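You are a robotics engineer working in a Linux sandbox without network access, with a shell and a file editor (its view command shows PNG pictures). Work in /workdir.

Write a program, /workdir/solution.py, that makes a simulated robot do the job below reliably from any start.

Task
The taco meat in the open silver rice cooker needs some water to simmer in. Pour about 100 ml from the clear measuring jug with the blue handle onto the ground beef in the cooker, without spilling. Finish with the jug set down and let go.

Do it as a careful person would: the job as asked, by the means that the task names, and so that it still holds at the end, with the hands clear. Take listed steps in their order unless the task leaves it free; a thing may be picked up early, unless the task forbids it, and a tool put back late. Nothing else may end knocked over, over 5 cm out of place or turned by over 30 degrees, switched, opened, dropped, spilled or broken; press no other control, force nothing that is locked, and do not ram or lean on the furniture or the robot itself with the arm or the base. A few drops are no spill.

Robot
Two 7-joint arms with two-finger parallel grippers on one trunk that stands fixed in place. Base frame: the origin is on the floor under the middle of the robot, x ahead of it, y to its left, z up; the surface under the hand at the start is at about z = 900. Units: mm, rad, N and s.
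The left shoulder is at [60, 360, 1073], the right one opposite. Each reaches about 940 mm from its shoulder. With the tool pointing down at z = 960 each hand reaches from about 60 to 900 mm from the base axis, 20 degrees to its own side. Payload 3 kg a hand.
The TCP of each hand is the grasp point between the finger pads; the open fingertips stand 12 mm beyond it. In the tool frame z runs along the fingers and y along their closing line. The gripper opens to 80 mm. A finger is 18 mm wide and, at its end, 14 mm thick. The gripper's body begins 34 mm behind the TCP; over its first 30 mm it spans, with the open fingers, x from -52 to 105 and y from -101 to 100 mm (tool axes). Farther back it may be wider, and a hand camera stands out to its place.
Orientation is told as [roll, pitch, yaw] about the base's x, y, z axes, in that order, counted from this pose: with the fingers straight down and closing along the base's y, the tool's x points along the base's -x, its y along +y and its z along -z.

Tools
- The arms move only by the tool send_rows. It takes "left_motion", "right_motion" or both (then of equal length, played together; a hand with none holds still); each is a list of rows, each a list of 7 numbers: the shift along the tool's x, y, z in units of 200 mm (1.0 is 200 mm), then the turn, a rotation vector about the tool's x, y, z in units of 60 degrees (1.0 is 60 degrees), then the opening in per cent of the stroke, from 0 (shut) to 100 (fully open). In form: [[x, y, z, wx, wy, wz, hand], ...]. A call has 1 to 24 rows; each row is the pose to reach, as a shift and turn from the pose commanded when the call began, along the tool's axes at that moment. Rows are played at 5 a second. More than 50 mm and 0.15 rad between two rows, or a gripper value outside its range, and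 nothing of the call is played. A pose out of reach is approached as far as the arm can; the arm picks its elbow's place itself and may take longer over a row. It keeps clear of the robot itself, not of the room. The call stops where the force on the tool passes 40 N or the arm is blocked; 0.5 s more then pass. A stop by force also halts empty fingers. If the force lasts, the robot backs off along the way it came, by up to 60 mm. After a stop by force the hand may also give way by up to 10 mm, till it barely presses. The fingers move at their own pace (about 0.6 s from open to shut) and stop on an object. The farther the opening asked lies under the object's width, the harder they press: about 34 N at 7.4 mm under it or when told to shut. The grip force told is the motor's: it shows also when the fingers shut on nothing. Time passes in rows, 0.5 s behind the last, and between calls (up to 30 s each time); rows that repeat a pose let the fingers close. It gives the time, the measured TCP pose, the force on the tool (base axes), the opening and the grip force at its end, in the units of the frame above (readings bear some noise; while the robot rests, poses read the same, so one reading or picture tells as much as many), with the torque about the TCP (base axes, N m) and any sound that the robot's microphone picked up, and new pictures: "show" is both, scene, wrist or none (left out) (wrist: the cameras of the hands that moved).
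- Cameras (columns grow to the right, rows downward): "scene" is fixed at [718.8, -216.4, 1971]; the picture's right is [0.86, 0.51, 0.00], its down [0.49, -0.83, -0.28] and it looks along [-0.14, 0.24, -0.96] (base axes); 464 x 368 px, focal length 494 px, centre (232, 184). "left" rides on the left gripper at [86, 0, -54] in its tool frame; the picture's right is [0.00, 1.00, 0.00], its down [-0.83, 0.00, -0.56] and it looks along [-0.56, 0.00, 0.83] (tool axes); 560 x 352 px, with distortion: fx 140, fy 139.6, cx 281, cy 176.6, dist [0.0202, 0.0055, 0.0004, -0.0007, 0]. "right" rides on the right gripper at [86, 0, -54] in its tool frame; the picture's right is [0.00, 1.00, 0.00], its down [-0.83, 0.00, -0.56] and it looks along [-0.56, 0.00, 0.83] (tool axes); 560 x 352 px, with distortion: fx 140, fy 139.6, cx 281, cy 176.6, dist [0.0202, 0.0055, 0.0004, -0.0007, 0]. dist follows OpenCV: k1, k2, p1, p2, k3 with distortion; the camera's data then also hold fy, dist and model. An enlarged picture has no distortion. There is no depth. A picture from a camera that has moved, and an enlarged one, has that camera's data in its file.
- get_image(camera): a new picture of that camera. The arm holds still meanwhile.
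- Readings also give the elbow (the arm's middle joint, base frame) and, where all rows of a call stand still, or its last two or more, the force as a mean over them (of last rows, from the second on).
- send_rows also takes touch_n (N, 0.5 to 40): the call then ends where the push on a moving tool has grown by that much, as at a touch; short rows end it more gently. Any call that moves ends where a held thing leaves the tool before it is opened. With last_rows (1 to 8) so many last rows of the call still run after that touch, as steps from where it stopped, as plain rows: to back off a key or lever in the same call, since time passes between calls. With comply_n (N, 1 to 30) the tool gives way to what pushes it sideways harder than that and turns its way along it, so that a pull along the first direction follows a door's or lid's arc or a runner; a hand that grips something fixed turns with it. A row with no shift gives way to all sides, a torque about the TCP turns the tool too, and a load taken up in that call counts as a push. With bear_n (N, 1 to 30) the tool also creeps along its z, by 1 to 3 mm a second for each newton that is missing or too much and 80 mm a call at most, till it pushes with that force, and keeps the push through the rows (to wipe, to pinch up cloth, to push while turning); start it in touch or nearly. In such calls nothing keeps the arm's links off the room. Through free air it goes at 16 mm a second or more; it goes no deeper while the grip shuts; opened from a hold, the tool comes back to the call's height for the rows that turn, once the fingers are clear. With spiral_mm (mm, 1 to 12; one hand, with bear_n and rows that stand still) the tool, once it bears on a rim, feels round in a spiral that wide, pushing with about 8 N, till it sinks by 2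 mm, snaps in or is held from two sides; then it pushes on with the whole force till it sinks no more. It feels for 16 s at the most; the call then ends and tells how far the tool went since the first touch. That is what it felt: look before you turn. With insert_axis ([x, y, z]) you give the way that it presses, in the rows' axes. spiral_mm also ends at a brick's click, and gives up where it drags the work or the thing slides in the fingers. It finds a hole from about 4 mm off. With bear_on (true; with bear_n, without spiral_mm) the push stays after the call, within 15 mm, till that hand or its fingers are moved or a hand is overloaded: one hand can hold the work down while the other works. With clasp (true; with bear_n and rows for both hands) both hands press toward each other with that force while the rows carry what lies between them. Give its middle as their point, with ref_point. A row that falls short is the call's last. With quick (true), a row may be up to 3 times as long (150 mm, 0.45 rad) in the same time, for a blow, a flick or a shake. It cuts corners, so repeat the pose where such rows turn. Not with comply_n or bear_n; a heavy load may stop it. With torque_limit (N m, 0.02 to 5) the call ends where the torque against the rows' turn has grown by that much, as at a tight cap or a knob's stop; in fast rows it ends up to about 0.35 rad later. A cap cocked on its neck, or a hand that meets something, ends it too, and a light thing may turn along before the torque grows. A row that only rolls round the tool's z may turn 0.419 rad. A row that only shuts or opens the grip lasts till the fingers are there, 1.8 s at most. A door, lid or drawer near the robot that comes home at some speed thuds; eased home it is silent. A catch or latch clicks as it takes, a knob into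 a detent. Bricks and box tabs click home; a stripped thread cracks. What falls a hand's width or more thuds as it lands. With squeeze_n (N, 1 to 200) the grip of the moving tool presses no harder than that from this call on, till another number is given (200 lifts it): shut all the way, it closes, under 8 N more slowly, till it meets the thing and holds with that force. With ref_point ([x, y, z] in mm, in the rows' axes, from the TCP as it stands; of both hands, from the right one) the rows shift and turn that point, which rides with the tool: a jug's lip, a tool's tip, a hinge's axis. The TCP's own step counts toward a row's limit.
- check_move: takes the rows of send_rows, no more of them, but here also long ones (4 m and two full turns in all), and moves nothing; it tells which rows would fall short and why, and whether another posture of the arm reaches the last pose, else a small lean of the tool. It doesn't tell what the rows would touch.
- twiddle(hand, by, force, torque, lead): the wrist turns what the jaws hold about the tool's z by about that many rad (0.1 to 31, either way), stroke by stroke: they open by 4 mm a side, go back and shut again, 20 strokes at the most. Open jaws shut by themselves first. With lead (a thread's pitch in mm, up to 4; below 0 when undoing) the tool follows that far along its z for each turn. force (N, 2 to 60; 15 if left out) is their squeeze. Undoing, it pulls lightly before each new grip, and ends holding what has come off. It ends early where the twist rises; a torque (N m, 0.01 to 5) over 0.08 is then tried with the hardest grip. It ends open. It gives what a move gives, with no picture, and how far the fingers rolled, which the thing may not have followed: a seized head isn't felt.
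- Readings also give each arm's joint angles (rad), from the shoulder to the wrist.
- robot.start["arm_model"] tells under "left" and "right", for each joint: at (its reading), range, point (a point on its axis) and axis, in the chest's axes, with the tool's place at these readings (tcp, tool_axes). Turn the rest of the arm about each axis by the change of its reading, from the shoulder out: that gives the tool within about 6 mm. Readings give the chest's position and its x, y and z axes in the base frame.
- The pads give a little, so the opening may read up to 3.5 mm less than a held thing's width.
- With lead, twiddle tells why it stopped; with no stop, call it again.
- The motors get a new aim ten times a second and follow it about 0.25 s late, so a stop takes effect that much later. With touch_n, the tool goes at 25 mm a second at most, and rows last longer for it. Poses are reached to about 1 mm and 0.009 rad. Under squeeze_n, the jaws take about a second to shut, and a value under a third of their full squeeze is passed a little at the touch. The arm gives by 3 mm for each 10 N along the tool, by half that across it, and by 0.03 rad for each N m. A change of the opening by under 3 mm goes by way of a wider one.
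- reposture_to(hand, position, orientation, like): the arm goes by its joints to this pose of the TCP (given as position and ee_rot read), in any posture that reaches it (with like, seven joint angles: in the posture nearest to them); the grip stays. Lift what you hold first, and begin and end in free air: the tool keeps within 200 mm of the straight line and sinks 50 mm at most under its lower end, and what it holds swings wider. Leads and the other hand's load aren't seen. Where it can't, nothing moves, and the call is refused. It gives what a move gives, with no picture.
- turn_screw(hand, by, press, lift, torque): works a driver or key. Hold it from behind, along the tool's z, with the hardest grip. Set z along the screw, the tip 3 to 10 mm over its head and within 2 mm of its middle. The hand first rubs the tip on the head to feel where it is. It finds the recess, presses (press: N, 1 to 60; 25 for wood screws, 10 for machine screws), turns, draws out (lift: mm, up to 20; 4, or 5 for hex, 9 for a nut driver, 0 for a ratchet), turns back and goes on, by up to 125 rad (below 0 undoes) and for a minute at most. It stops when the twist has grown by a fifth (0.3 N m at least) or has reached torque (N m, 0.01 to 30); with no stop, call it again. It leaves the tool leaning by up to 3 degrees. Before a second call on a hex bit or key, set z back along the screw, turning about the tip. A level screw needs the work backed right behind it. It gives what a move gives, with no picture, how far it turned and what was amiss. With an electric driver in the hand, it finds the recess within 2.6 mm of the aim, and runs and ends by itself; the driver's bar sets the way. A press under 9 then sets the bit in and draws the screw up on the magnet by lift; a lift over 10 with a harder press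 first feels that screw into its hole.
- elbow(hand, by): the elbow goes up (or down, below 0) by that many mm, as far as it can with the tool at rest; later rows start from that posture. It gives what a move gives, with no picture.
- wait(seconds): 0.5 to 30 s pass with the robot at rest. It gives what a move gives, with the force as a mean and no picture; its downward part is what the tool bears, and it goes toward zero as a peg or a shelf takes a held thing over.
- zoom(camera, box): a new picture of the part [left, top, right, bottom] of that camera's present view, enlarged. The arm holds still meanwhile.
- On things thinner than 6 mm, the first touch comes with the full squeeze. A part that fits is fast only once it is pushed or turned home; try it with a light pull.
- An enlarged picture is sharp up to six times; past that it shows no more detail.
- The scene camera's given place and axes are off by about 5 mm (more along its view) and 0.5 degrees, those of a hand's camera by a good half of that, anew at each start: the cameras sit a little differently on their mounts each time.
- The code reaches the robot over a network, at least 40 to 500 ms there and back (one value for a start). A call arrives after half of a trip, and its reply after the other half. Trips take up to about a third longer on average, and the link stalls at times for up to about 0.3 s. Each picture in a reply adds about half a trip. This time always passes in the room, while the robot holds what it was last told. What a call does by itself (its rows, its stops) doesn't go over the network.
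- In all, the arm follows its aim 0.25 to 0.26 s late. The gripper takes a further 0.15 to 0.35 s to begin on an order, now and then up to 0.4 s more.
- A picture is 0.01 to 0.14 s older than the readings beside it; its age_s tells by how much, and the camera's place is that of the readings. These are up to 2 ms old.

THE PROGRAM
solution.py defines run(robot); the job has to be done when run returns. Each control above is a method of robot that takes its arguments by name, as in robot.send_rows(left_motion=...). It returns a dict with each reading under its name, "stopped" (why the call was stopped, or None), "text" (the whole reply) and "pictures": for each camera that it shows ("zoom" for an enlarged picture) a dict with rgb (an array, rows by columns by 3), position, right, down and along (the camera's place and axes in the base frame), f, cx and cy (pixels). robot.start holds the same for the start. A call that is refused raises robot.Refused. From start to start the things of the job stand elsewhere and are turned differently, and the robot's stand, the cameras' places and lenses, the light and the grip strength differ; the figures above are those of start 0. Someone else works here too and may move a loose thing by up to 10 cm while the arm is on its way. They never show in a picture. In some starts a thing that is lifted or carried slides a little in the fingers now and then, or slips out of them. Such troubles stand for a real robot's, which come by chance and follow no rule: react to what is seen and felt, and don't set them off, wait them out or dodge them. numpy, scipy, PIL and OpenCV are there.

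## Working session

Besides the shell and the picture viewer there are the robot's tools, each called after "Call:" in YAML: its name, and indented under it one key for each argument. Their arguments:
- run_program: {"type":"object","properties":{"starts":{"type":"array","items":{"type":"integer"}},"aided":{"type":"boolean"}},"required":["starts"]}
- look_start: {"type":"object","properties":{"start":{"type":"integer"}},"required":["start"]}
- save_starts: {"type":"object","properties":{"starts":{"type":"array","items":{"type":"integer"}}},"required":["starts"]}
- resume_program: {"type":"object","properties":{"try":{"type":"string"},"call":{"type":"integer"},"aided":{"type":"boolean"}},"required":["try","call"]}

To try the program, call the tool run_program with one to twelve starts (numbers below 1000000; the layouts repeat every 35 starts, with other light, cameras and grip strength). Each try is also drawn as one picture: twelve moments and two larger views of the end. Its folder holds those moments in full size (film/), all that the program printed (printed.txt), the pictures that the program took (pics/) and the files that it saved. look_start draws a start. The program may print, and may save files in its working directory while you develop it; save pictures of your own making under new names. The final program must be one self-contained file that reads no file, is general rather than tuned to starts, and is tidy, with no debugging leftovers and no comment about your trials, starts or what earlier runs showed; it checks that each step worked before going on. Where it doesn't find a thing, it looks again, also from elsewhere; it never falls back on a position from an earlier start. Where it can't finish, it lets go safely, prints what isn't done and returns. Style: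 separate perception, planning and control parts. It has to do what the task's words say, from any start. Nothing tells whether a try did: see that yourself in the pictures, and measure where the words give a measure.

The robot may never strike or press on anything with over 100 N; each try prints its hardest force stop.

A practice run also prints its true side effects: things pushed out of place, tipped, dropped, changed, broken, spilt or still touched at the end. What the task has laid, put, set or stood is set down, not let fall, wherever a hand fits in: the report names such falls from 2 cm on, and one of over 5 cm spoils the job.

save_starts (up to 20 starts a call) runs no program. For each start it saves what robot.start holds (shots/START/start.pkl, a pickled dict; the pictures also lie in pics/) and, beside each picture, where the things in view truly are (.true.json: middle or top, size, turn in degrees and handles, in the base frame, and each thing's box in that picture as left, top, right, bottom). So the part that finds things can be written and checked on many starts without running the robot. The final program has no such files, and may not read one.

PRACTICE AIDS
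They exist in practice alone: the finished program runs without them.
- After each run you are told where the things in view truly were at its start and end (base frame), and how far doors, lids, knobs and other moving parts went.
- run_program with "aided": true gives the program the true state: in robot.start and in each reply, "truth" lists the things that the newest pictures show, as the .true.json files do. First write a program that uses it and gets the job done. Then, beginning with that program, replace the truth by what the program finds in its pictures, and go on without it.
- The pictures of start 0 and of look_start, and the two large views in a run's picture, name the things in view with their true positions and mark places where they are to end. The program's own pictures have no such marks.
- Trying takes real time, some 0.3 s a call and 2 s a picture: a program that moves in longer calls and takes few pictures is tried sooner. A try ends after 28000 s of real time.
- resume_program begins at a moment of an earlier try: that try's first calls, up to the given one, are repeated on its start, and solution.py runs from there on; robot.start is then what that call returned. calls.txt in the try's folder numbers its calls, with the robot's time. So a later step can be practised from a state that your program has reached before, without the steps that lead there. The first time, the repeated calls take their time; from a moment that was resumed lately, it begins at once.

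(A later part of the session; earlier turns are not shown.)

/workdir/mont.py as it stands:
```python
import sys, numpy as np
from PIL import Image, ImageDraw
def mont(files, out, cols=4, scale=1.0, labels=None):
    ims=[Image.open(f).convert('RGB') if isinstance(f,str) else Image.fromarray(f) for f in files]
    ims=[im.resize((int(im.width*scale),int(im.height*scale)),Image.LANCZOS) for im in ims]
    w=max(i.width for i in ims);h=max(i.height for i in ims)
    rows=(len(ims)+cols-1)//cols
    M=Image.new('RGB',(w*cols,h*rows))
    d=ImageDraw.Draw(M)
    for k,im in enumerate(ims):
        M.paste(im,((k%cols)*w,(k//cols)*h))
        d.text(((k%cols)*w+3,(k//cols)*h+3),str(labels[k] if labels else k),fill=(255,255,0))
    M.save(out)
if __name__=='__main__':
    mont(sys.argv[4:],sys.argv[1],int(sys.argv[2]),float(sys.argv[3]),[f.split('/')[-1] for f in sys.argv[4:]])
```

View /workdir/v/scene0.png

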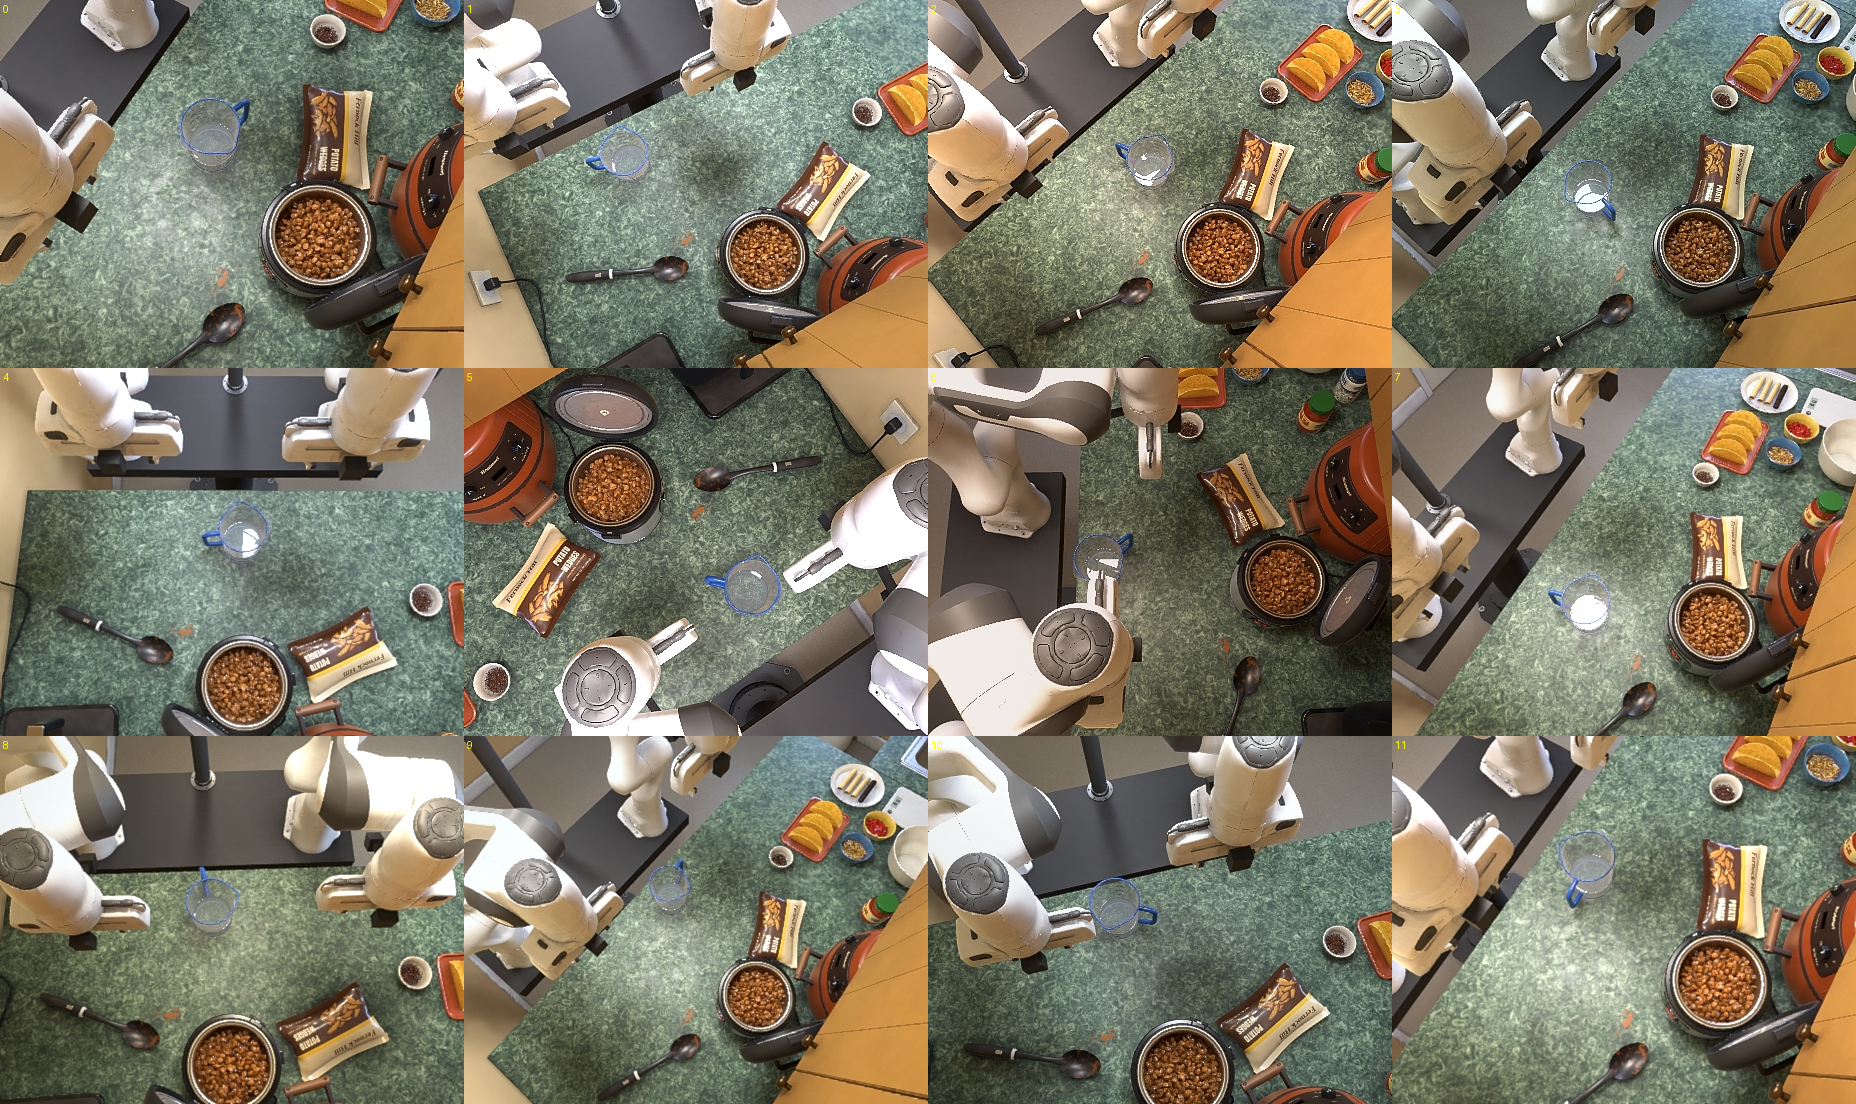

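View /workdir/v/scene1.png

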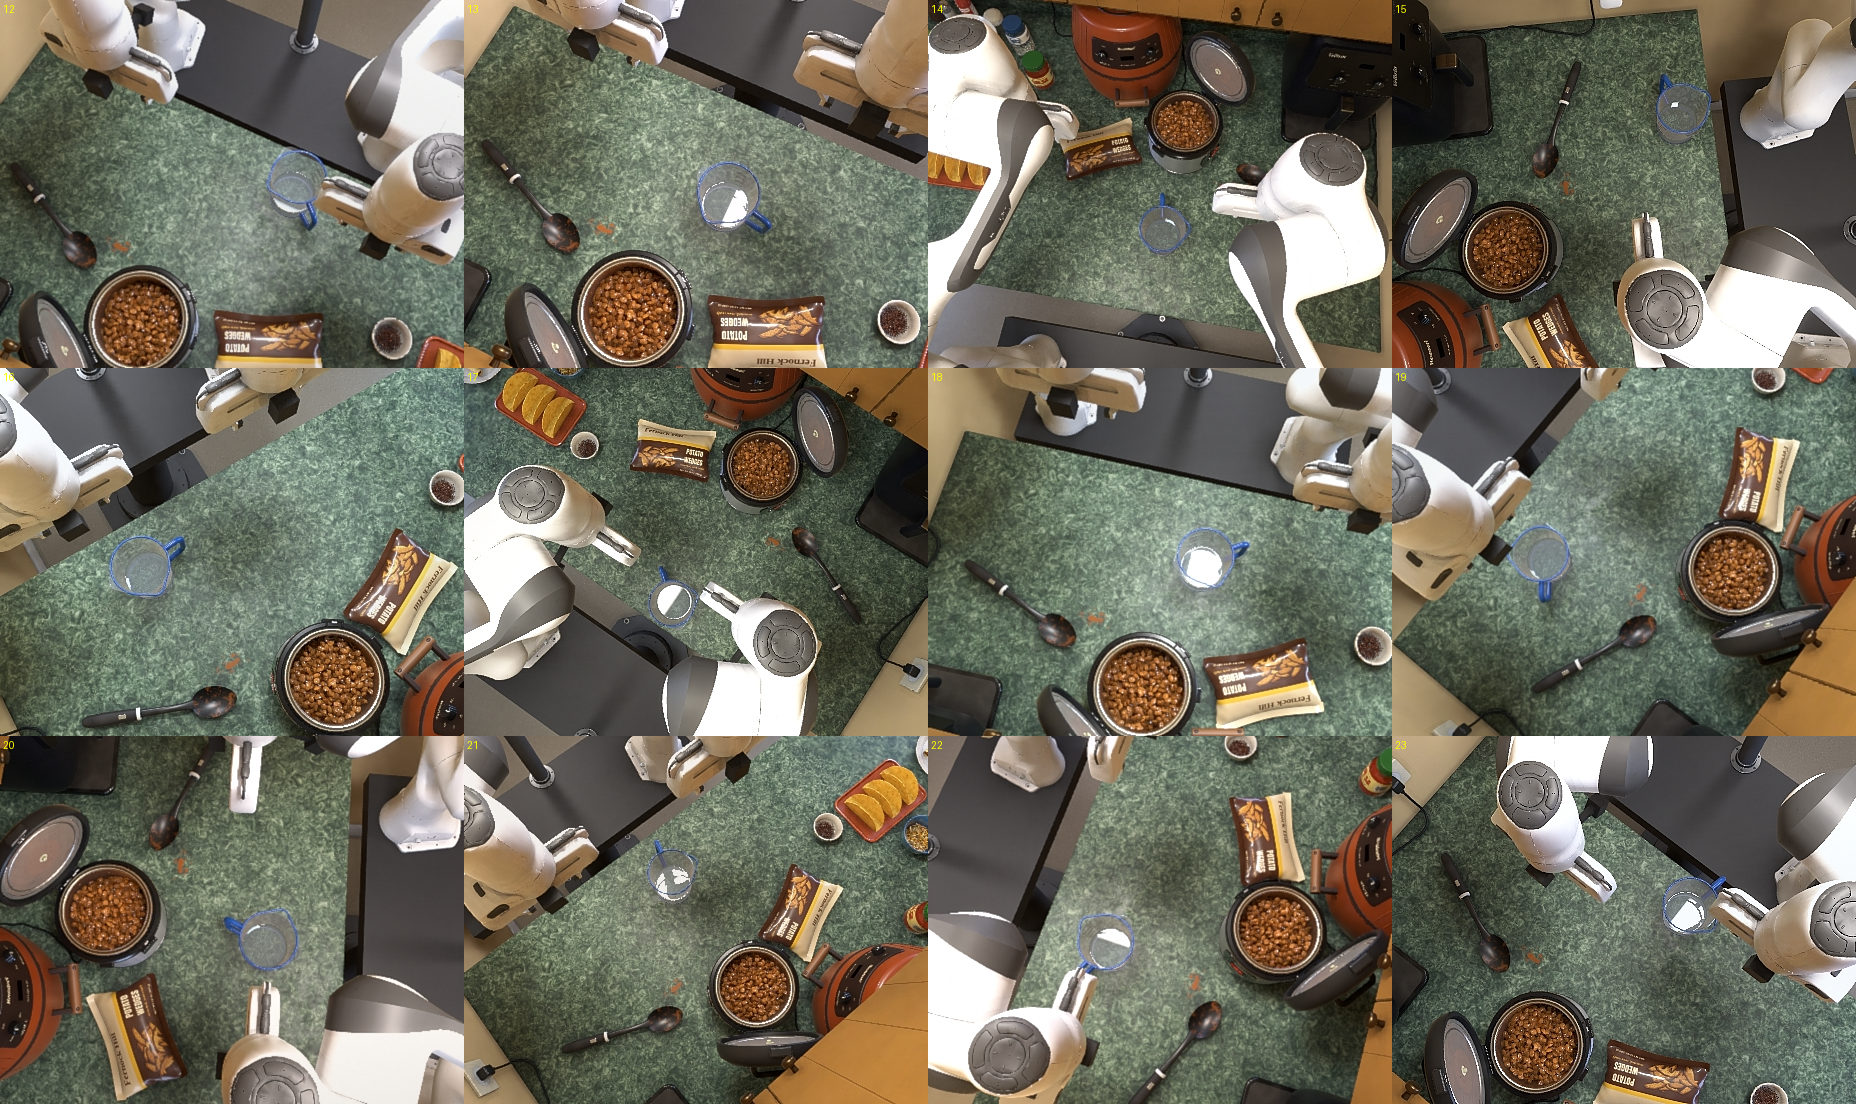

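View /workdir/v/scene2.png

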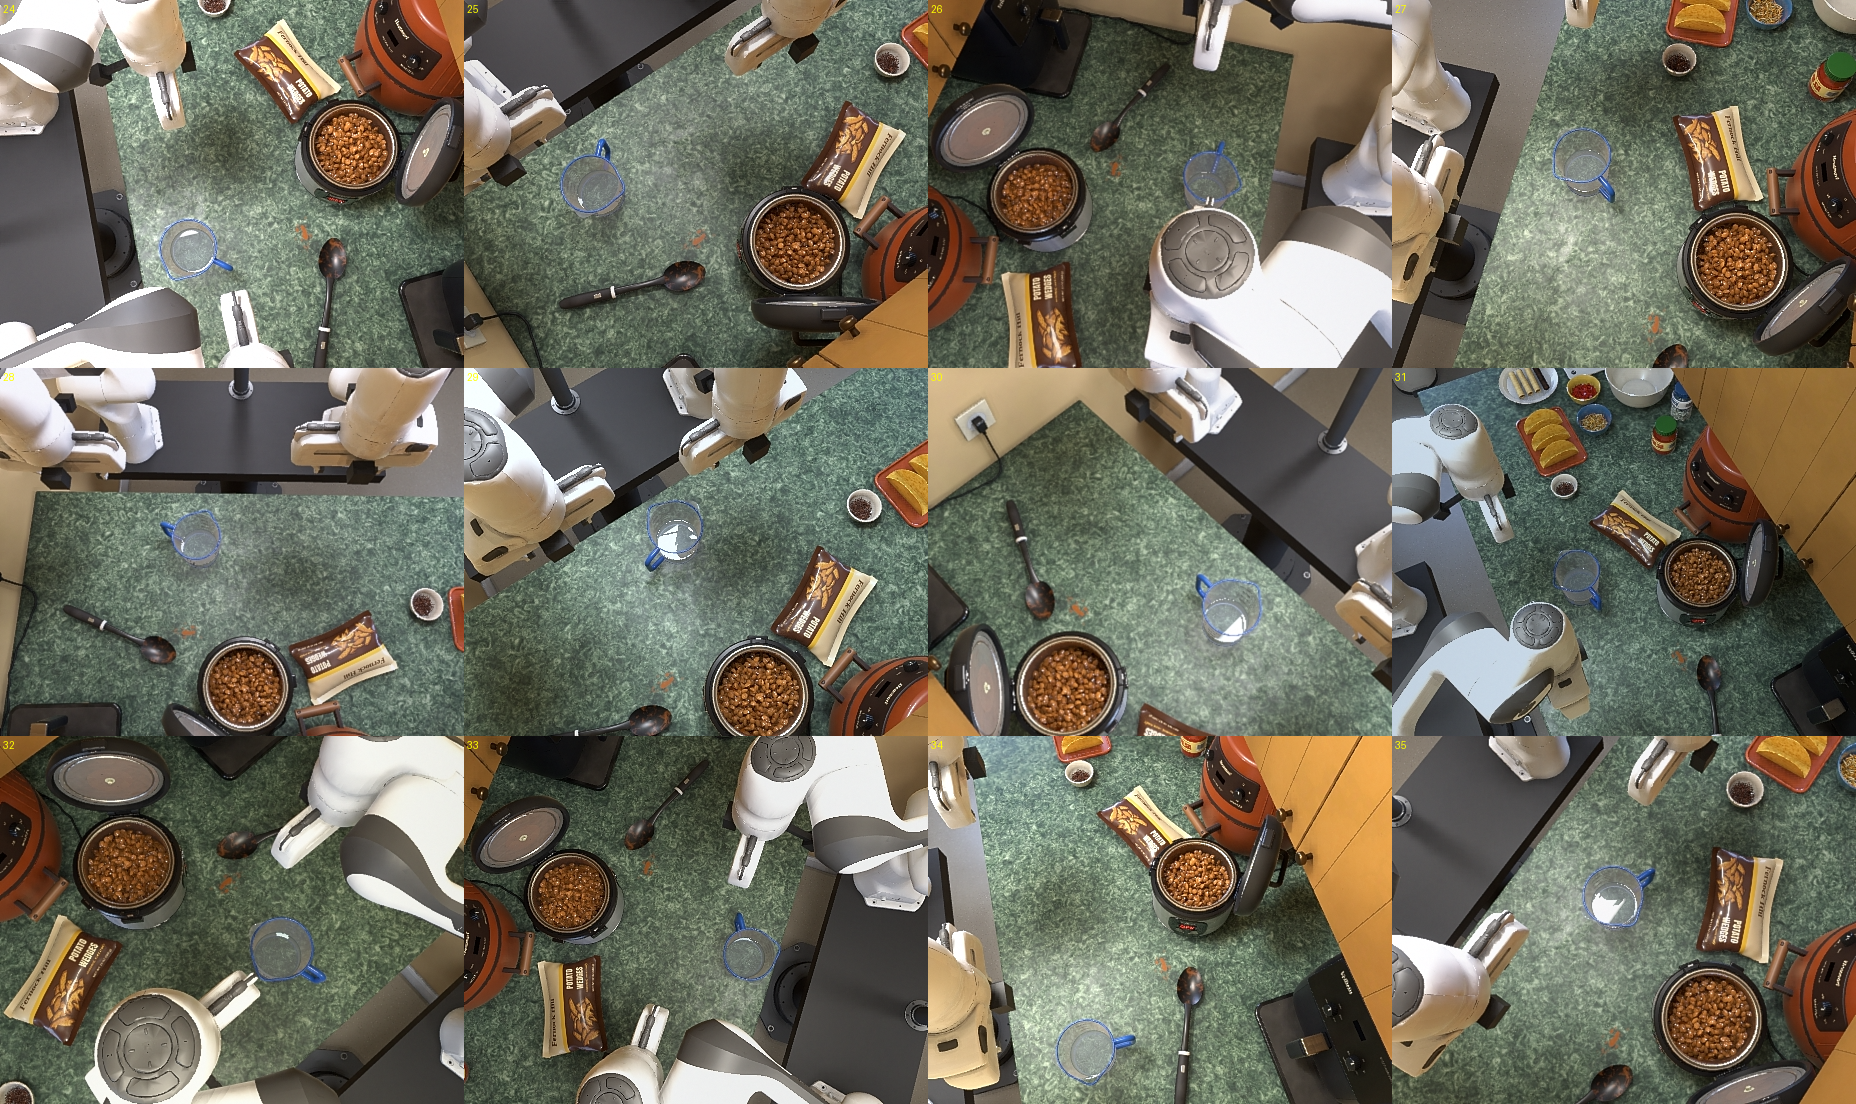

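```bash
cd /workdir; cat > lib0.py <<'E'
import numpy as np, cv2, pickle
from scipy.spatial.transform import Rotation as Rot
from PIL import Image
R0=np.diag([-1.,1.,-1.])
def rpy2R(r): return Rot.from_euler('xyz',r).as_matrix()@R0
def R2rpy(R): return Rot.from_matrix(R@R0).as_euler('xyz')
def project(pic,P):
    P=np.atleast_2d(P)-pic['position']
    x=P@pic['right'];y=P@pic['down'];z=P@pic['along']
    x=x/z;y=y/z
    if 'dist' in pic:
        k1,k2,p1,p2,k3=pic['dist'];r2=x*x+y*y
        g=1+k1*r2+k2*r2*r2+k3*r2**3
        x,y=x*g+2*p1*x*y+p2*(r2+2*x*x),y*g+p1*(r2+2*y*y)+2*p2*x*y
    return np.c_[pic['cx']+pic['f']*x,pic['cy']+pic.get('fy',pic['f'])*y]
class Arm:
    def __init__(s,robot,side):
        s.r=robot;s.side=side
        s.p=np.array(robot.start[side+'_position'],float);s.R=rpy2R(robot.start[side+'_ee_rot']);s.open=100
        s.last=robot.start
    def sync(s,rep):
        s.p=np.array(rep[s.side+'_position'],float);s.R=rpy2R(rep[s.side+'_ee_rot'])
    def rows(s,poses):
        out=[]
        for p,R,o in poses:
            out.append([*(s.R.T@(p-s.p)/200),*(Rot.from_matrix(s.R.T@R).as_rotvec()/(np.pi/3)),o])
        return [[float(v) for v in r] for r in out]
    def play(s,poses,**kw):
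        for i in range(0,len(poses),24):
            ch=poses[i:i+24]
            rep=s.r.send_rows(**{s.side+'_motion':s.rows(ch)},**kw)
            s.last=rep
            if rep['stopped']:
                print('STOP',rep['stopped']);s.sync(rep);return rep
            s.p,s.R,s.open=ch[-1]
        return rep
    def line(s,p=None,R=None,o=None,step=40,ang=0.12,n=None):
        p=s.p if p is None else np.array(p,float);R=s.R if R is None else R;o=s.open if o is None else o
        rv=Rot.from_matrix(s.R.T@R).as_rotvec()
        n=n or max(1,int(np.ceil(max(np.linalg.norm(p-s.p)/step,np.linalg.norm(rv)/ang))))
        return [(s.p+(p-s.p)*k/n,s.R@Rot.from_rotvec(rv*k/n).as_matrix(),o) for k in range(1,n+1)]
    def go(s,p=None,R=None,o=None,step=40,ang=0.12,n=None,**kw):
        return s.play(s.line(p,R,o,step,ang,n),**kw)
def toolR(az,pitch):
    """fingers point toward azimuth az, pitch below the horizontal; camera on top"""
    z=np.array([np.cos(az)*np.cos(pitch),np.sin(az)*np.cos(pitch),-np.sin(pitch)])
    y=np.array([-np.sin(az),np.cos(az),0.]);x=np.cross(y,z)
    return np.c_[x,y,z]
def save(pic,name):
    Image.fromarray(np.asarray(pic['rgb']).astype(np.uint8)).save(name+'.png');pickle.dump(pic,open(name+'.pkl','wb'))
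def zoom_at(robot,cam,pic,P,r):
    c=project(pic,P)[0];d=(np.array(P)-pic['position'])@pic['along'];h=r*pic['f']/np.linalg.norm(np.array(P)-pic['position'])
    H,W=pic['rgb'].shape[:2]
    box=[int(max(0,c[0]-h)),int(max(0,c[1]-h)),int(min(W,c[0]+h)),int(min(H,c[1]+h))]
    return robot.zoom(camera=cam,box=box)
E
cat lib0.py > solution.py; cat >> solution.py <<'E'
def run(robot):
    st=robot.start
    print(st['truth'])
    T={t['name']:t for t in st['truth']['things']} if isinstance(st['truth'],dict) else {t['name']:t for t in st['truth']}
    j=np.array(T['measuring jug']['centre'])
    rep=zoom_at(robot,'scene',st['pictures']['scene'],j,110)
    print(rep['text']); print({k:v for k,v in rep['pictures']['zoom'].items() if k!='rgb'},rep['pictures']['zoom']['rgb'].shape)
    rep=zoom_at(robot,'left',st['pictures']['left'],j,110)
    print({k:v for k,v in rep['pictures']['zoom'].items() if k!='rgb'},rep['pictures']['zoom']['rgb'].shape)
    rep=zoom_at(robot,'right',st['pictures']['right'],j,110)
    for i in range(4):
        rep=robot.wait(seconds=2); print(rep['text'])
    A=Arm(robot,'right')
    # side view from the right
    az=np.radians(140)
    az=np.radians(90)
    R=toolR(az,np.radians(60))
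    print(R)
    rep=A.go([480,-150,1150],R,show='both'); print(rep['text'])
    R=toolR(az,np.radians(30))
    rep=A.go([480,-50,1020],R,show='both'); print(rep['text'])
    rep=zoom_at(robot,'right',rep['pictures']['right'],j,110)
E
python3 -c "
from lib0 import *
print(toolR(0,np.pi/2))"
```

```text
[[-1.000000e+00 -0.000000e+00  6.123234e-17]
 [ 0.000000e+00  1.000000e+00  0.000000e+00]
 [-6.123234e-17  0.000000e+00 -1.000000e+00]]
```

Call:
run_program:
  starts: [0]
  aided: true

```text
start 0: the program ran to its end; ended at 18 s after 10 calls; force stops 0; side effects: none; picture: runs/003_start0/film.png
truly, at the start (base frame, mm): measuring jug middle [491.0, 126.0, 973.0], turned 70.0 degrees; inner pot middle [775.0, 18.0, 998.0], turned -125.0 degrees; lid release button middle [685.0, 80.0, 1028.0], slid to -0.0 (shut 0.0, open 4.0); orange air fryer heat dial middle [874.0, 258.0, 1167.0], turned to 0.0 degrees (shut 0.0, open 240.0)
truly, at the end (base frame, mm): measuring jug middle [491.0, 126.0, 973.0], turned 70.0 degrees; inner pot middle [775.0, 18.0, 998.0], turned -125.0 degrees; lid release button middle [685.0, 80.0, 1028.0], slid to -0.0 (shut 0.0, open 4.0); rice cooker middle [780.0, 14.0, 982.0], turned -125.0 degrees; cooking spoon middle [655.0, -315.0, 915.0], turned 68.0 degrees; potato wedge bag middle [708.0, 271.0, 920.0]; rice cooker lid middle [885.0, -58.0, 1166.0], turned to 91.0 degrees (shut 0.0, open 91.0); orange air fryer heat dial middle [874.0, 258.0, 1167.0], turned to 0.0 degrees (shut 0.0, open 240.0)
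truly, parts that move: lid release button slides from 0 (shut) to 4 (open) mm: -0 at the start, -0 to -0 on the way, -0 at the end; orange air fryer heat dial turns from 0 (shut) to 240 (open) degrees: 0 at the start, 0 to 0 on the way, 0 at the end; cook button slides from 0 (shut) to 2 (open) mm: -0 at the start, -0 to -0 on the way, -0 at the end; warm button slides from 0 (shut) to 2 (open) mm: -0 at the start, -0 to -0 on the way, -0 at the end; rice cooker lid turns from 0 (shut) to 91 (open) degrees: 91 at the start, 91 to 91 on the way, 91 at the end
[0.0, 1.0, 0.0], [0.0, 0.0, 1.0]]
t: 11.8
left_position: [493.0, 223.9, 1389.8]
left_ee_rot: [0.0, 0.0, 0.0]
left_wrist_force: [-0.2, -0.7, -1.4]
left_mean force: [0.06, -0.02, 0.12]
left_moment: [0.02, 0.01, 0.0]
left_finger_gap: 79.9
left_gripper_force: 0.1
left_joint angles: [0.136, -0.176, 0.141, 1.426, 0.026, 1.888, 0.283]
left_elbow: [81.0, 347.3, 1400.5]
right_position: [478.3, -192.7, 1391.0]
right_ee_rot: [0.0, 0.0, 0.0]
right_wrist_force: [-0.4, -0.4, 0.0]
right_mean force: [-0.22, -0.09, 0.08]
right_moment: [0.03, -0.01, 0.0]
right_finger_gap: 80.5
right_gripper_force: 0.1
right_joint angles: [0.171, -0.185, 0.173, 1.431, 0.033, 1.894, 0.353]
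right_elbow: [79.2, -342.2, 1399.4]
chest position: [-0.1, -0.1, 1073.1]
chest axes: [[1.0, 0.0, 0.0], [0.0, 1.0, 0.0], [0.0, 0.0, 1.0]]
[[-5.30287619e-17 -1.00000000e+00  3.06161700e-17]
 [-8.66025404e-01  6.12323400e-17  5.00000000e-01]
 [-5.00000000e-01  0.00000000e+00 -8.66025404e-01]]
t: 15.3
left_position: [492.8, 223.9, 1389.8]
left_ee_rot: [0.0, 0.0, 0.0]
left_wrist_force: [-0.1, 0.2, -1.1]
left_moment: [-0.03, 0.01, -0.01]
left_finger_gap: 79.9
left_gripper_force: 0.1
left_joint angles: [0.136, -0.175, 0.141, 1.426, 0.026, 1.888, 0.283]
left_elbow: [82.0, 342.4, 1397.7]
right_position: [479.3, -149.7, 1150.1]
right_ee_rot: [-0.002, -0.522, 1.574]
right_wrist_force: [0.8, -0.2, 0.1]
right_moment: [-0.01, -0.03, -0.01]
right_finger_gap: 80.5
right_gripper_force: 0.1
right_joint angles: [0.504, -0.384, -0.178, 2.344, 0.494, 1.051, -1.464]
right_elbow: [28.4, -395.1, 1394.0]
right joints allow a turn about the tool's z of: [3.665, -3.316]
chest position: [-0.3, -0.1, 1073.1]
chest axes: [[1.0, 0.0, 0.0002], [0.0, 1.0, 0.0], [-0.0002, 0.0, 1.0]]
t: 17.2
left_position: [492.8, 223.8, 1389.9]
left_ee_rot: [0.0, 0.0, 0.0]
left_wrist_force: [-0.5, -0.2, 0.4]
left_moment: [0.02, -0.02, 0.02]
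left_finger_gap: 79.9
left_gripper_force: 0.1
left_joint angles: [0.136, -0.175, 0.141, 1.426, 0.026, 1.888, 0.283]
left_elbow: [85.1, 347.5, 1397.5]
right_position: [478.7, -48.3, 1021.2]
right_ee_rot: [-0.004, -1.044, 1.576]
right_wrist_force: [-0.2, 0.7, -0.5]
right_moment: [0.01, -0.01, -0.03]
right_finger_gap: 80.5
right_gripper_force: 0.0
right_joint angles: [0.723, -0.073, -0.29, 2.454, 1.45, 0.895, -2.229]
right_elbow: [116.8, -344.5, 1393.6]
right joints allow a turn about the tool's z of: [4.189, -1.396]
chest position: [-0.3, -0.1, 1073.1]
chest axes: [[1.0, 0.0, 0.0002], [0.0, 1.0, 0.0], [-0.0002, 0.0, 1.0]]
```

```bash
cd /workdir; ls -R runs/003_start0; head -c 2500 runs/003_start0/printed.txt; grep -n "mean force\|position': " runs/003_start0/printed.txt; cat runs/003_start0/calls.txt
```

```text
runs/003_start0:
calls.txt
film
film.png
pics
printed.txt
solution.py

runs/003_start0/film:
00_0s.png
01_0s.png
02_6s.png
03_6s.png
04_12s.png
05_12s.png
06_15s.png
07_15s.png
08_17s.png
09_17s.png
10_18s.png
11_18s.png

runs/003_start0/pics:
000_left.json
000_left.png
000_right.json
000_right.png
000_scene.json
000_scene.png
001_zoom.json
001_zoom.png
002_zoom.json
002_zoom.png
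003_zoom.json
003_zoom.png
010_right.json
010_right.png
010_scene.json
010_scene.png
011_right.json
011_right.png
011_scene.json
011_scene.png
012_zoom.json
012_zoom.png
[{'name': 'measuring jug', 'centre': [491.0, 126.0, 973.0], 'size': [166.0, 120.0, 145.0], 'yaw': 70.0, 'tilt': 0, 'foot_top_z': [900.0, 1045.0], 'handles': [[517.0, 197.0, 988.0]]}, {'name': 'inner pot', 'centre': [775.0, 18.0, 998.0], 'size': [188.0, 188.0, 124.0], 'yaw': -125.0, 'tilt': 0, 'foot_top_z': [936.0, 1059.0]}, {'name': 'lid release button', 'centre': [685.0, 80.0, 1028.0], 'handles': [[681.0, 83.0, 1028.0]], 'moves': 'slides', 'axis': [0.82, -0.57, 0.0], 'now': -0.0, 'shut_open': [0.0, 4.0]}, {'name': 'orange air fryer heat dial', 'centre': [874.0, 258.0, 1167.0], 'handles': [[873.0, 258.0, 1167.0]], 'moves': 'turns', 'axis': [0.95, -0.19, -0.24], 'pivot': [880.0, 257.0, 1165.0], 'now': 0.0, 'shut_open': [0.0, 240.0]}]
3.68 times; it has an f, cx and cy of its own
{'position': array([ 718.8, -216.4, 1971. ]), 'right': array([0.8621, 0.5068, 0.    ]), 'down': array([ 0.4864, -0.8274, -0.2808]), 'along': array([-0.1423,  0.2421, -0.9598]), 'f': 1817.3, 'cx': 272.5, 'cy': 379.0, 'age_s': 0.112} (368, 464, 3)
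{'position': array([ 407.4,  224.2, 1443.8]), 'right': array([0.0014, 1.    , 0.0023]), 'down': array([ 0.8264, -0.0025,  0.5631]), 'along': array([ 0.5631,  0.0011, -0.8264]), 'f': 784.3, 'cx': 460.8, 'cy': 526.6, 'age_s': 0.118} (350, 560, 3)
t: 3.6
left_position: [493.0, 223.9, 1389.8]
left_ee_rot: [0.0, 0.0, 0.0]
left_wrist_force: [0.7, 0.5, 0.2]
left_mean force: [0.06, -0.06, -0.15]
left_moment: [0.03, 0.05, 0.02]
left_finger_gap: 79.9
left_gripper_force: 0.1
left_joint angles: [0.136, -0.176, 0.141, 1.426, 0.026, 1.888, 0.283]
left_elbow: [81.0, 347.3, 1400.5]
right_position: [478.3, -192.7, 1391.0]
right_ee_rot: [0.0, 0.0, 0.0]
right_wrist_force: [0.3, -0.4, 0.9]
right_mean force: [0.11, 0.13, 0.05]
right_moment: [0.05, 0.01, 0.04]
right_finger_gap: 80.5
right_gripper_force: 0.0
right_joint angles: [0.171, -0.185, 0.173, 1.431, 0.033, 1.894, 0.353]
right_elbow: [79.2, -342.2, 1399.4]
chest position: [-0.1, -0.1, 1073.1]
chest axes: [[1.0, 0.0, 0.0], [0.0, 1.0, 0.0], [0.0, 0.0, 1.0]]
t: 6.3
left_position: [493.0, 223.9, 1389.8]
left_ee_rot: [0.0, 0.0, 0.0]
left_wrist_force: [-0.8, 0.1, 0.6]
left_mean force: [-0.12, 0.08, -0.02]
left_moment: [0.01, -0.01, -0.02]
left_finger_gap: 79.9
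left_gripper_force: 0.0
left_joint angles: [0.136, -0.176, 0.141, 1.426, 0.026, 1.888, 0.283]
left_elbow: [81.0, 347.3, 1400.5]
right_position: [478.3, -192.7, 1391.0]
right_ee_rot: [0.0, 0.0, 0.0]
right_wrist_force: [-0.6, -0.7, 0.4]
right_mean force: [0.03:{'position': array([ 718.8, -216.4, 1971. ]), 'right': array([0.8621, 0.5068, 0.    ]), 'down': array([ 0.4864, -0.8274, -0.2808]), 'along': array([-0.1423,  0.2421, -0.9598]), 'f': 1817.3, 'cx': 272.5, 'cy': 379.0, 'age_s': 0.112} (368, 464, 3)
4:{'position': array([ 407.4,  224.2, 1443.8]), 'right': array([0.0014, 1.    , 0.0023]), 'down': array([ 0.8264, -0.0025,  0.5631]), 'along': array([ 0.5631,  0.0011, -0.8264]), 'f': 784.3, 'cx': 460.8, 'cy': 526.6, 'age_s': 0.118} (350, 560, 3)
9:left_mean force: [0.06, -0.06, -0.15]
18:right_mean force: [0.11, 0.13, 0.05]
30:left_mean force: [-0.12, 0.08, -0.02]
39:right_mean force: [0.03, -0.07, -0.17]
51:left_mean force: [0.13, -0.19, -0.1]
60:right_mean force: [0.0, 0.17, 0.02]
72:left_mean force: [0.06, -0.02, 0.12]
81:right_mean force: [-0.22, -0.09, 0.08]
1 0.1 s zoom
2 0.5 s zoom
3 0.8 s zoom
4 3.6 s wait
5 6.3 s wait
6 9.1 s wait
7 11.8 s wait
8 15.3 s send_rows
9 17.2 s send_rows
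10 17.7 s zoom
```

View /workdir/runs/003_start0/film.png

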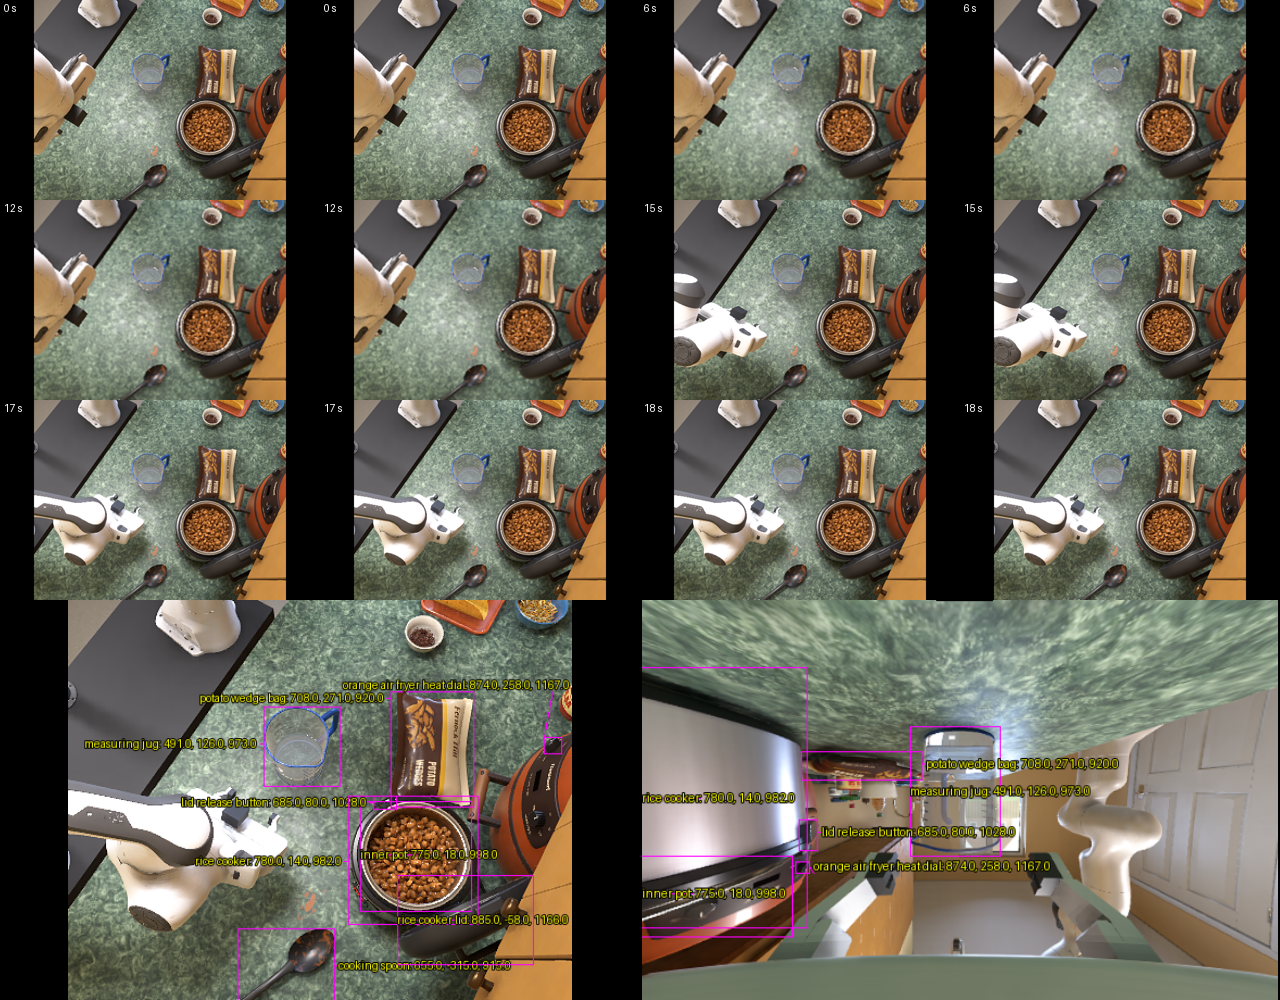

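```bash
cd /workdir; P=runs/003_start0/pics; python3 mont.py v/a.png 2 1.6 $P/001_zoom.png $P/002_zoom.png $P/003_zoom.png $P/012_zoom.png; cat $P/012_zoom.json
```

```text
{"position": [478.7, -139.0, 974.7], "right": [-1.0, 0.0001, -0.0007], "down": [-0.0007, -0.0725, 0.9973], "along": [0.0, 0.9973, 0.0725], "f": 422.8, "cx": 300.7, "cy": 209.8, "age_s": 0.129}
```

View /workdir/v/a.png

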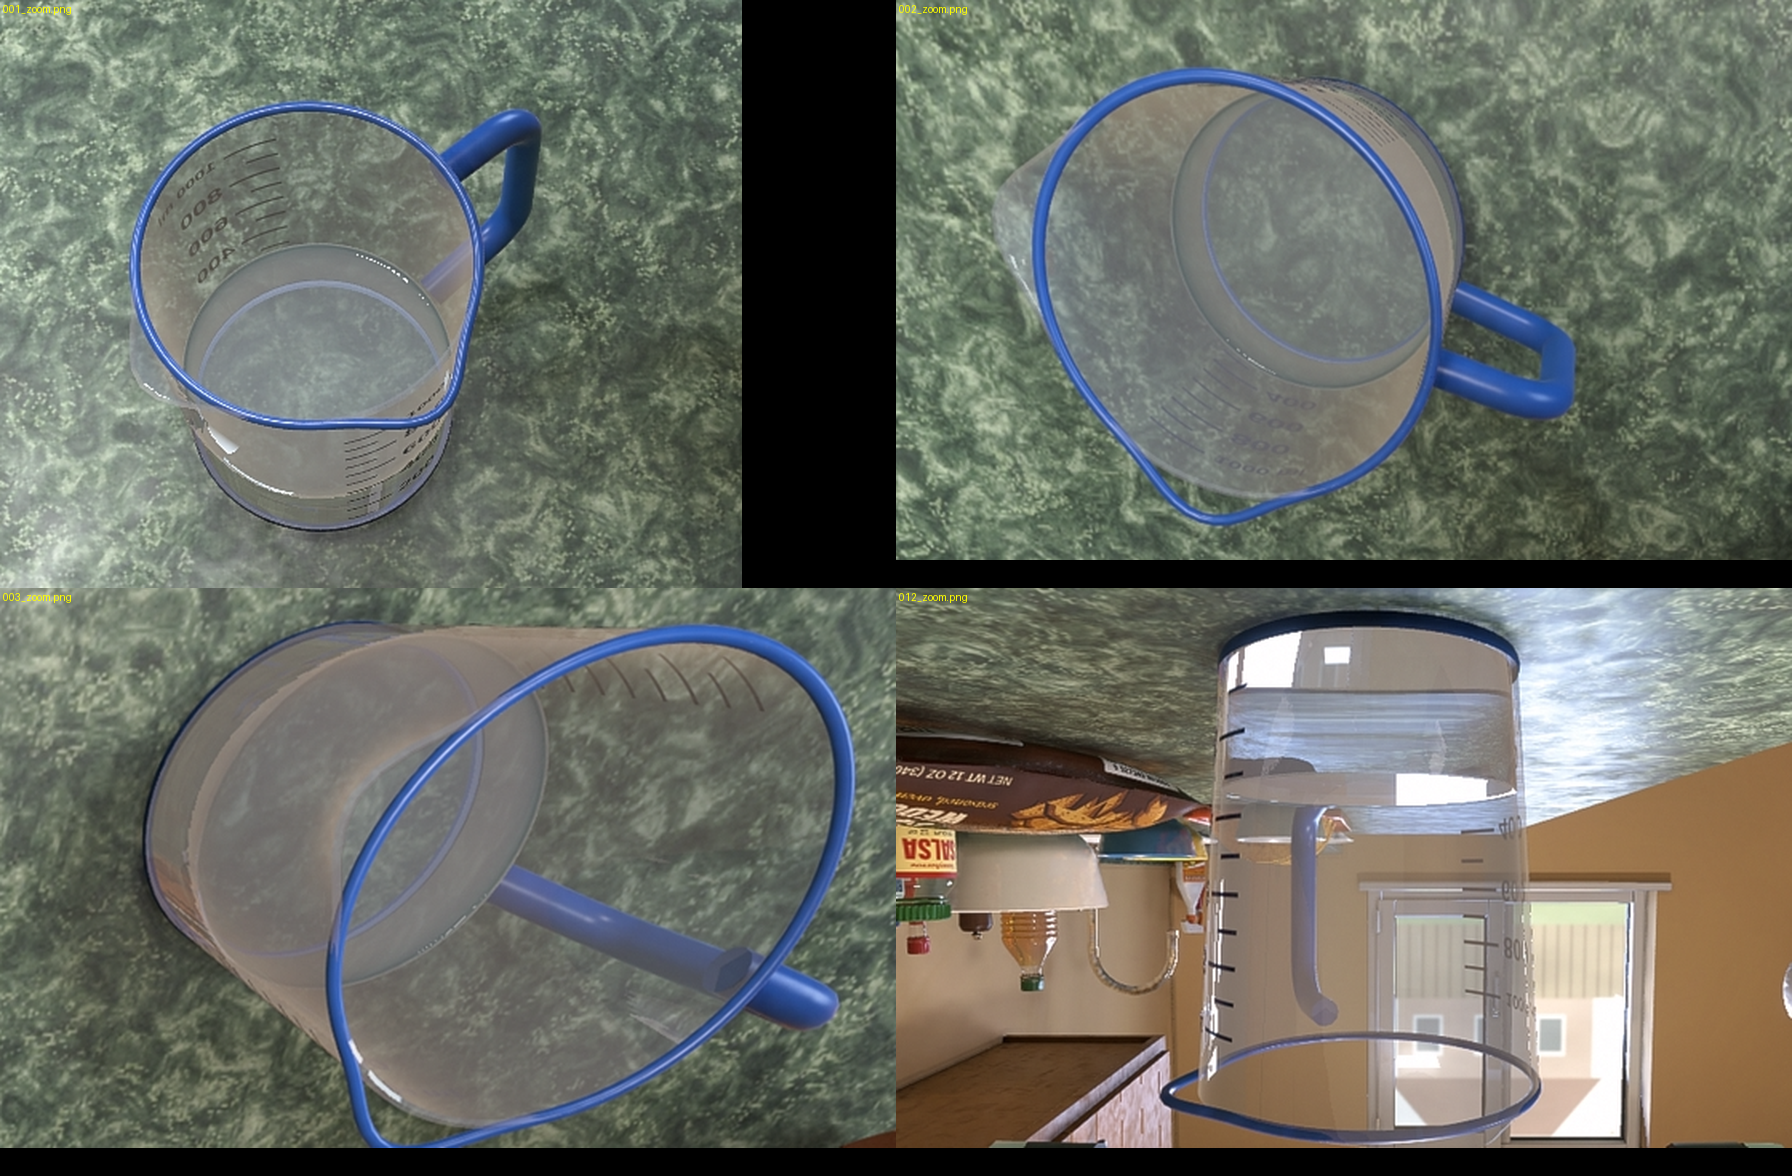

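```bash
cd /workdir; cat lib0.py > solution.py; cat >> solution.py <<'E'
def run(robot):
    st=robot.start
    T={t['name']:t for t in st['truth']}
    j=np.array(T['measuring jug']['centre']); yaw=np.radians(T['measuring jug']['yaw'])
    A=Arm(robot,'right')
    az=yaw+np.pi/2
    d=np.array([np.cos(az),np.sin(az),0])
    R=toolR(az,np.radians(60))
    p=j-d*170
    rep=A.go([p[0],p[1],1150],R)
    R=toolR(az,np.radians(34))
    rep=A.go([p[0],p[1],1030],R,show='both'); print(rep['text'])
    rep2=zoom_at(robot,'right',rep['pictures']['right'],j,110)
    h=np.array(T['measuring jug']['handles'][0])
    rep2=zoom_at(robot,'right',rep['pictures']['right'],h,60)
    # room views
    rep=A.go([p[0],p[1],1200],R,show='both')
    rep=A.go([450,-200,1300],toolR(0,np.radians(50)),show='both')
    rep=A.go([450,-400,1300],toolR(0,np.radians(50)),show='both')
    rep=A.go([450,-400,1500],toolR(0,np.radians(50)),show='both')
    rep=A.go([450,-200,1300],toolR(np.radians(-45),np.radians(50)),show='both')
    B=Arm(robot,'left')
    rep=B.go([450,400,1300],toolR(np.radians(-10),np.radians(50)),show='both')
    rep=B.go([450,400,1500],toolR(np.radians(-10),np.radians(50)),show='both')
    print(rep['truth'])
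E
```

```text
(no output)
```

Call:
run_program:
  starts: [14]
  aided: true

```text
start 14: the program ran to its end; ended at 23 s after 11 calls; force stops 0; side effects: none; picture: runs/004_start14/film.png
truly, at the start (base frame, mm): measuring jug middle [488.0, 36.0, 973.0], turned 10.0 degrees; inner pot middle [775.0, 18.0, 998.0], turned -124.0 degrees; orange air fryer heat dial middle [874.0, 258.0, 1167.0], turned to 0.0 degrees (shut 0.0, open 240.0); lid release button middle [685.0, 80.0, 1028.0], slid to -0.0 (shut 0.0, open 4.0); orange air fryer timer dial middle [903.0, 134.0, 1167.0], turned to 0.0 degrees (shut 0.0, open 240.0); potato wedge bag middle [708.0, 271.0, 920.0]
truly, at the end (base frame, mm): measuring jug middle [488.0, 36.0, 973.0], turned 10.0 degrees; inner pot middle [775.0, 18.0, 998.0], turned -124.0 degrees; cook button middle [710.0, -71.0, 963.0], slid to -0.0 (shut 0.0, open 2.0)
truly, parts that move: orange air fryer heat dial turns from 0 (shut) to 240 (open) degrees: 0 at the start, 0 to 0 on the way, 0 at the end; lid release button slides from 0 (shut) to 4 (open) mm: -0 at the start, -0 to -0 on the way, -0 at the end; orange air fryer timer dial turns from 0 (shut) to 240 (open) degrees: 0 at the start, 0 to 0 on the way, 0 at the end; rice cooker lid turns from 0 (shut) to 91 (open) degrees: 91 at the start, 91 to 91 on the way, 91 at the end; cook button slides from 0 (shut) to 2 (open) mm: -0 at the start, -0 to -0 on the way, -0 at the end
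t: 5.3
left_position: [554.3, 305.3, 1333.1]
left_ee_rot: [0.0, 0.0, 0.0]
left_wrist_force: [0.0, -0.5, 0.3]
left_moment: [0.01, 0.0, 0.0]
left_finger_gap: 80.0
left_gripper_force: 0.0
left_joint angles: [0.061, -0.122, 0.044, 1.531, 0.005, 1.733, 0.106]
left_elbow: [102.5, 352.3, 1398.6]
right_position: [516.8, -132.1, 1028.0]
right_ee_rot: [-0.007, -0.977, 1.749]
right_wrist_force: [-0.4, -0.4, 0.2]
right_moment: [-0.01, 0.05, -0.01]
right_finger_gap: 80.1
right_gripper_force: 0.1
right_joint angles: [0.538, -0.003, -0.353, 2.323, 1.119, 1.169, -2.227]
right_elbow: [139.1, -344.4, 1390.2]
right joints allow a turn about the tool's z of: [4.189, -1.396]
chest position: [0.2, -0.1, 1073.0]
chest axes: [[1.0, 0.0, -0.0001], [0.0, 1.0, 0.0], [0.0001, 0.0, 1.0]]
[{'name': 'measuring jug', 'centre': [488.0, 36.0, 973.0], 'size': [166.0, 120.0, 145.0], 'yaw': 10.0, 'tilt': 0, 'foot_top_z': [900.0, 1045.0], 'handles': [[562.0, 48.0, 988.0]]}, {'name': 'inner pot', 'centre': [775.0, 18.0, 998.0], 'size': [188.0, 188.0, 124.0], 'yaw': -124.0, 'tilt': 0, 'foot_top_z': [936.0, 1059.0]}, {'name': 'cook button', 'centre': [710.0, -71.0, 963.0], 'handles': [[709.0, -72.0, 963.0]], 'moves': 'slides', 'axis': [0.59, 0.81, 0.0], 'now': -0.0, 'shut_open': [0.0, 2.0]}]
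```

```bash
cd /workdir; P=runs/004_start14/pics; ls $P | grep png; python3 - <<'E'
import glob, numpy as np
from PIL import Image
from mont import mont
P='runs/004_start14/pics/'
z=sorted(glob.glob(P+'*zoom.png'))
mont([np.array(Image.open(f))[::-1,::-1].copy() for f in z],'v/a.png',2,1.6,z)
z=sorted(glob.glob(P+'*right.png')+glob.glob(P+'*left.png'))[2:]
mont([np.array(Image.open(f))[::-1,::-1].copy() for f in z],'v/b.png',3,1.15,z)
E
```

```text
000_left.png
000_right.png
000_scene.png
002_right.png
002_scene.png
003_zoom.png
004_zoom.png
005_right.png
005_scene.png
006_right.png
006_scene.png
007_right.png
007_scene.png
008_right.png
008_scene.png
009_right.png
009_scene.png
010_left.png
010_scene.png
011_left.png
011_scene.png
```

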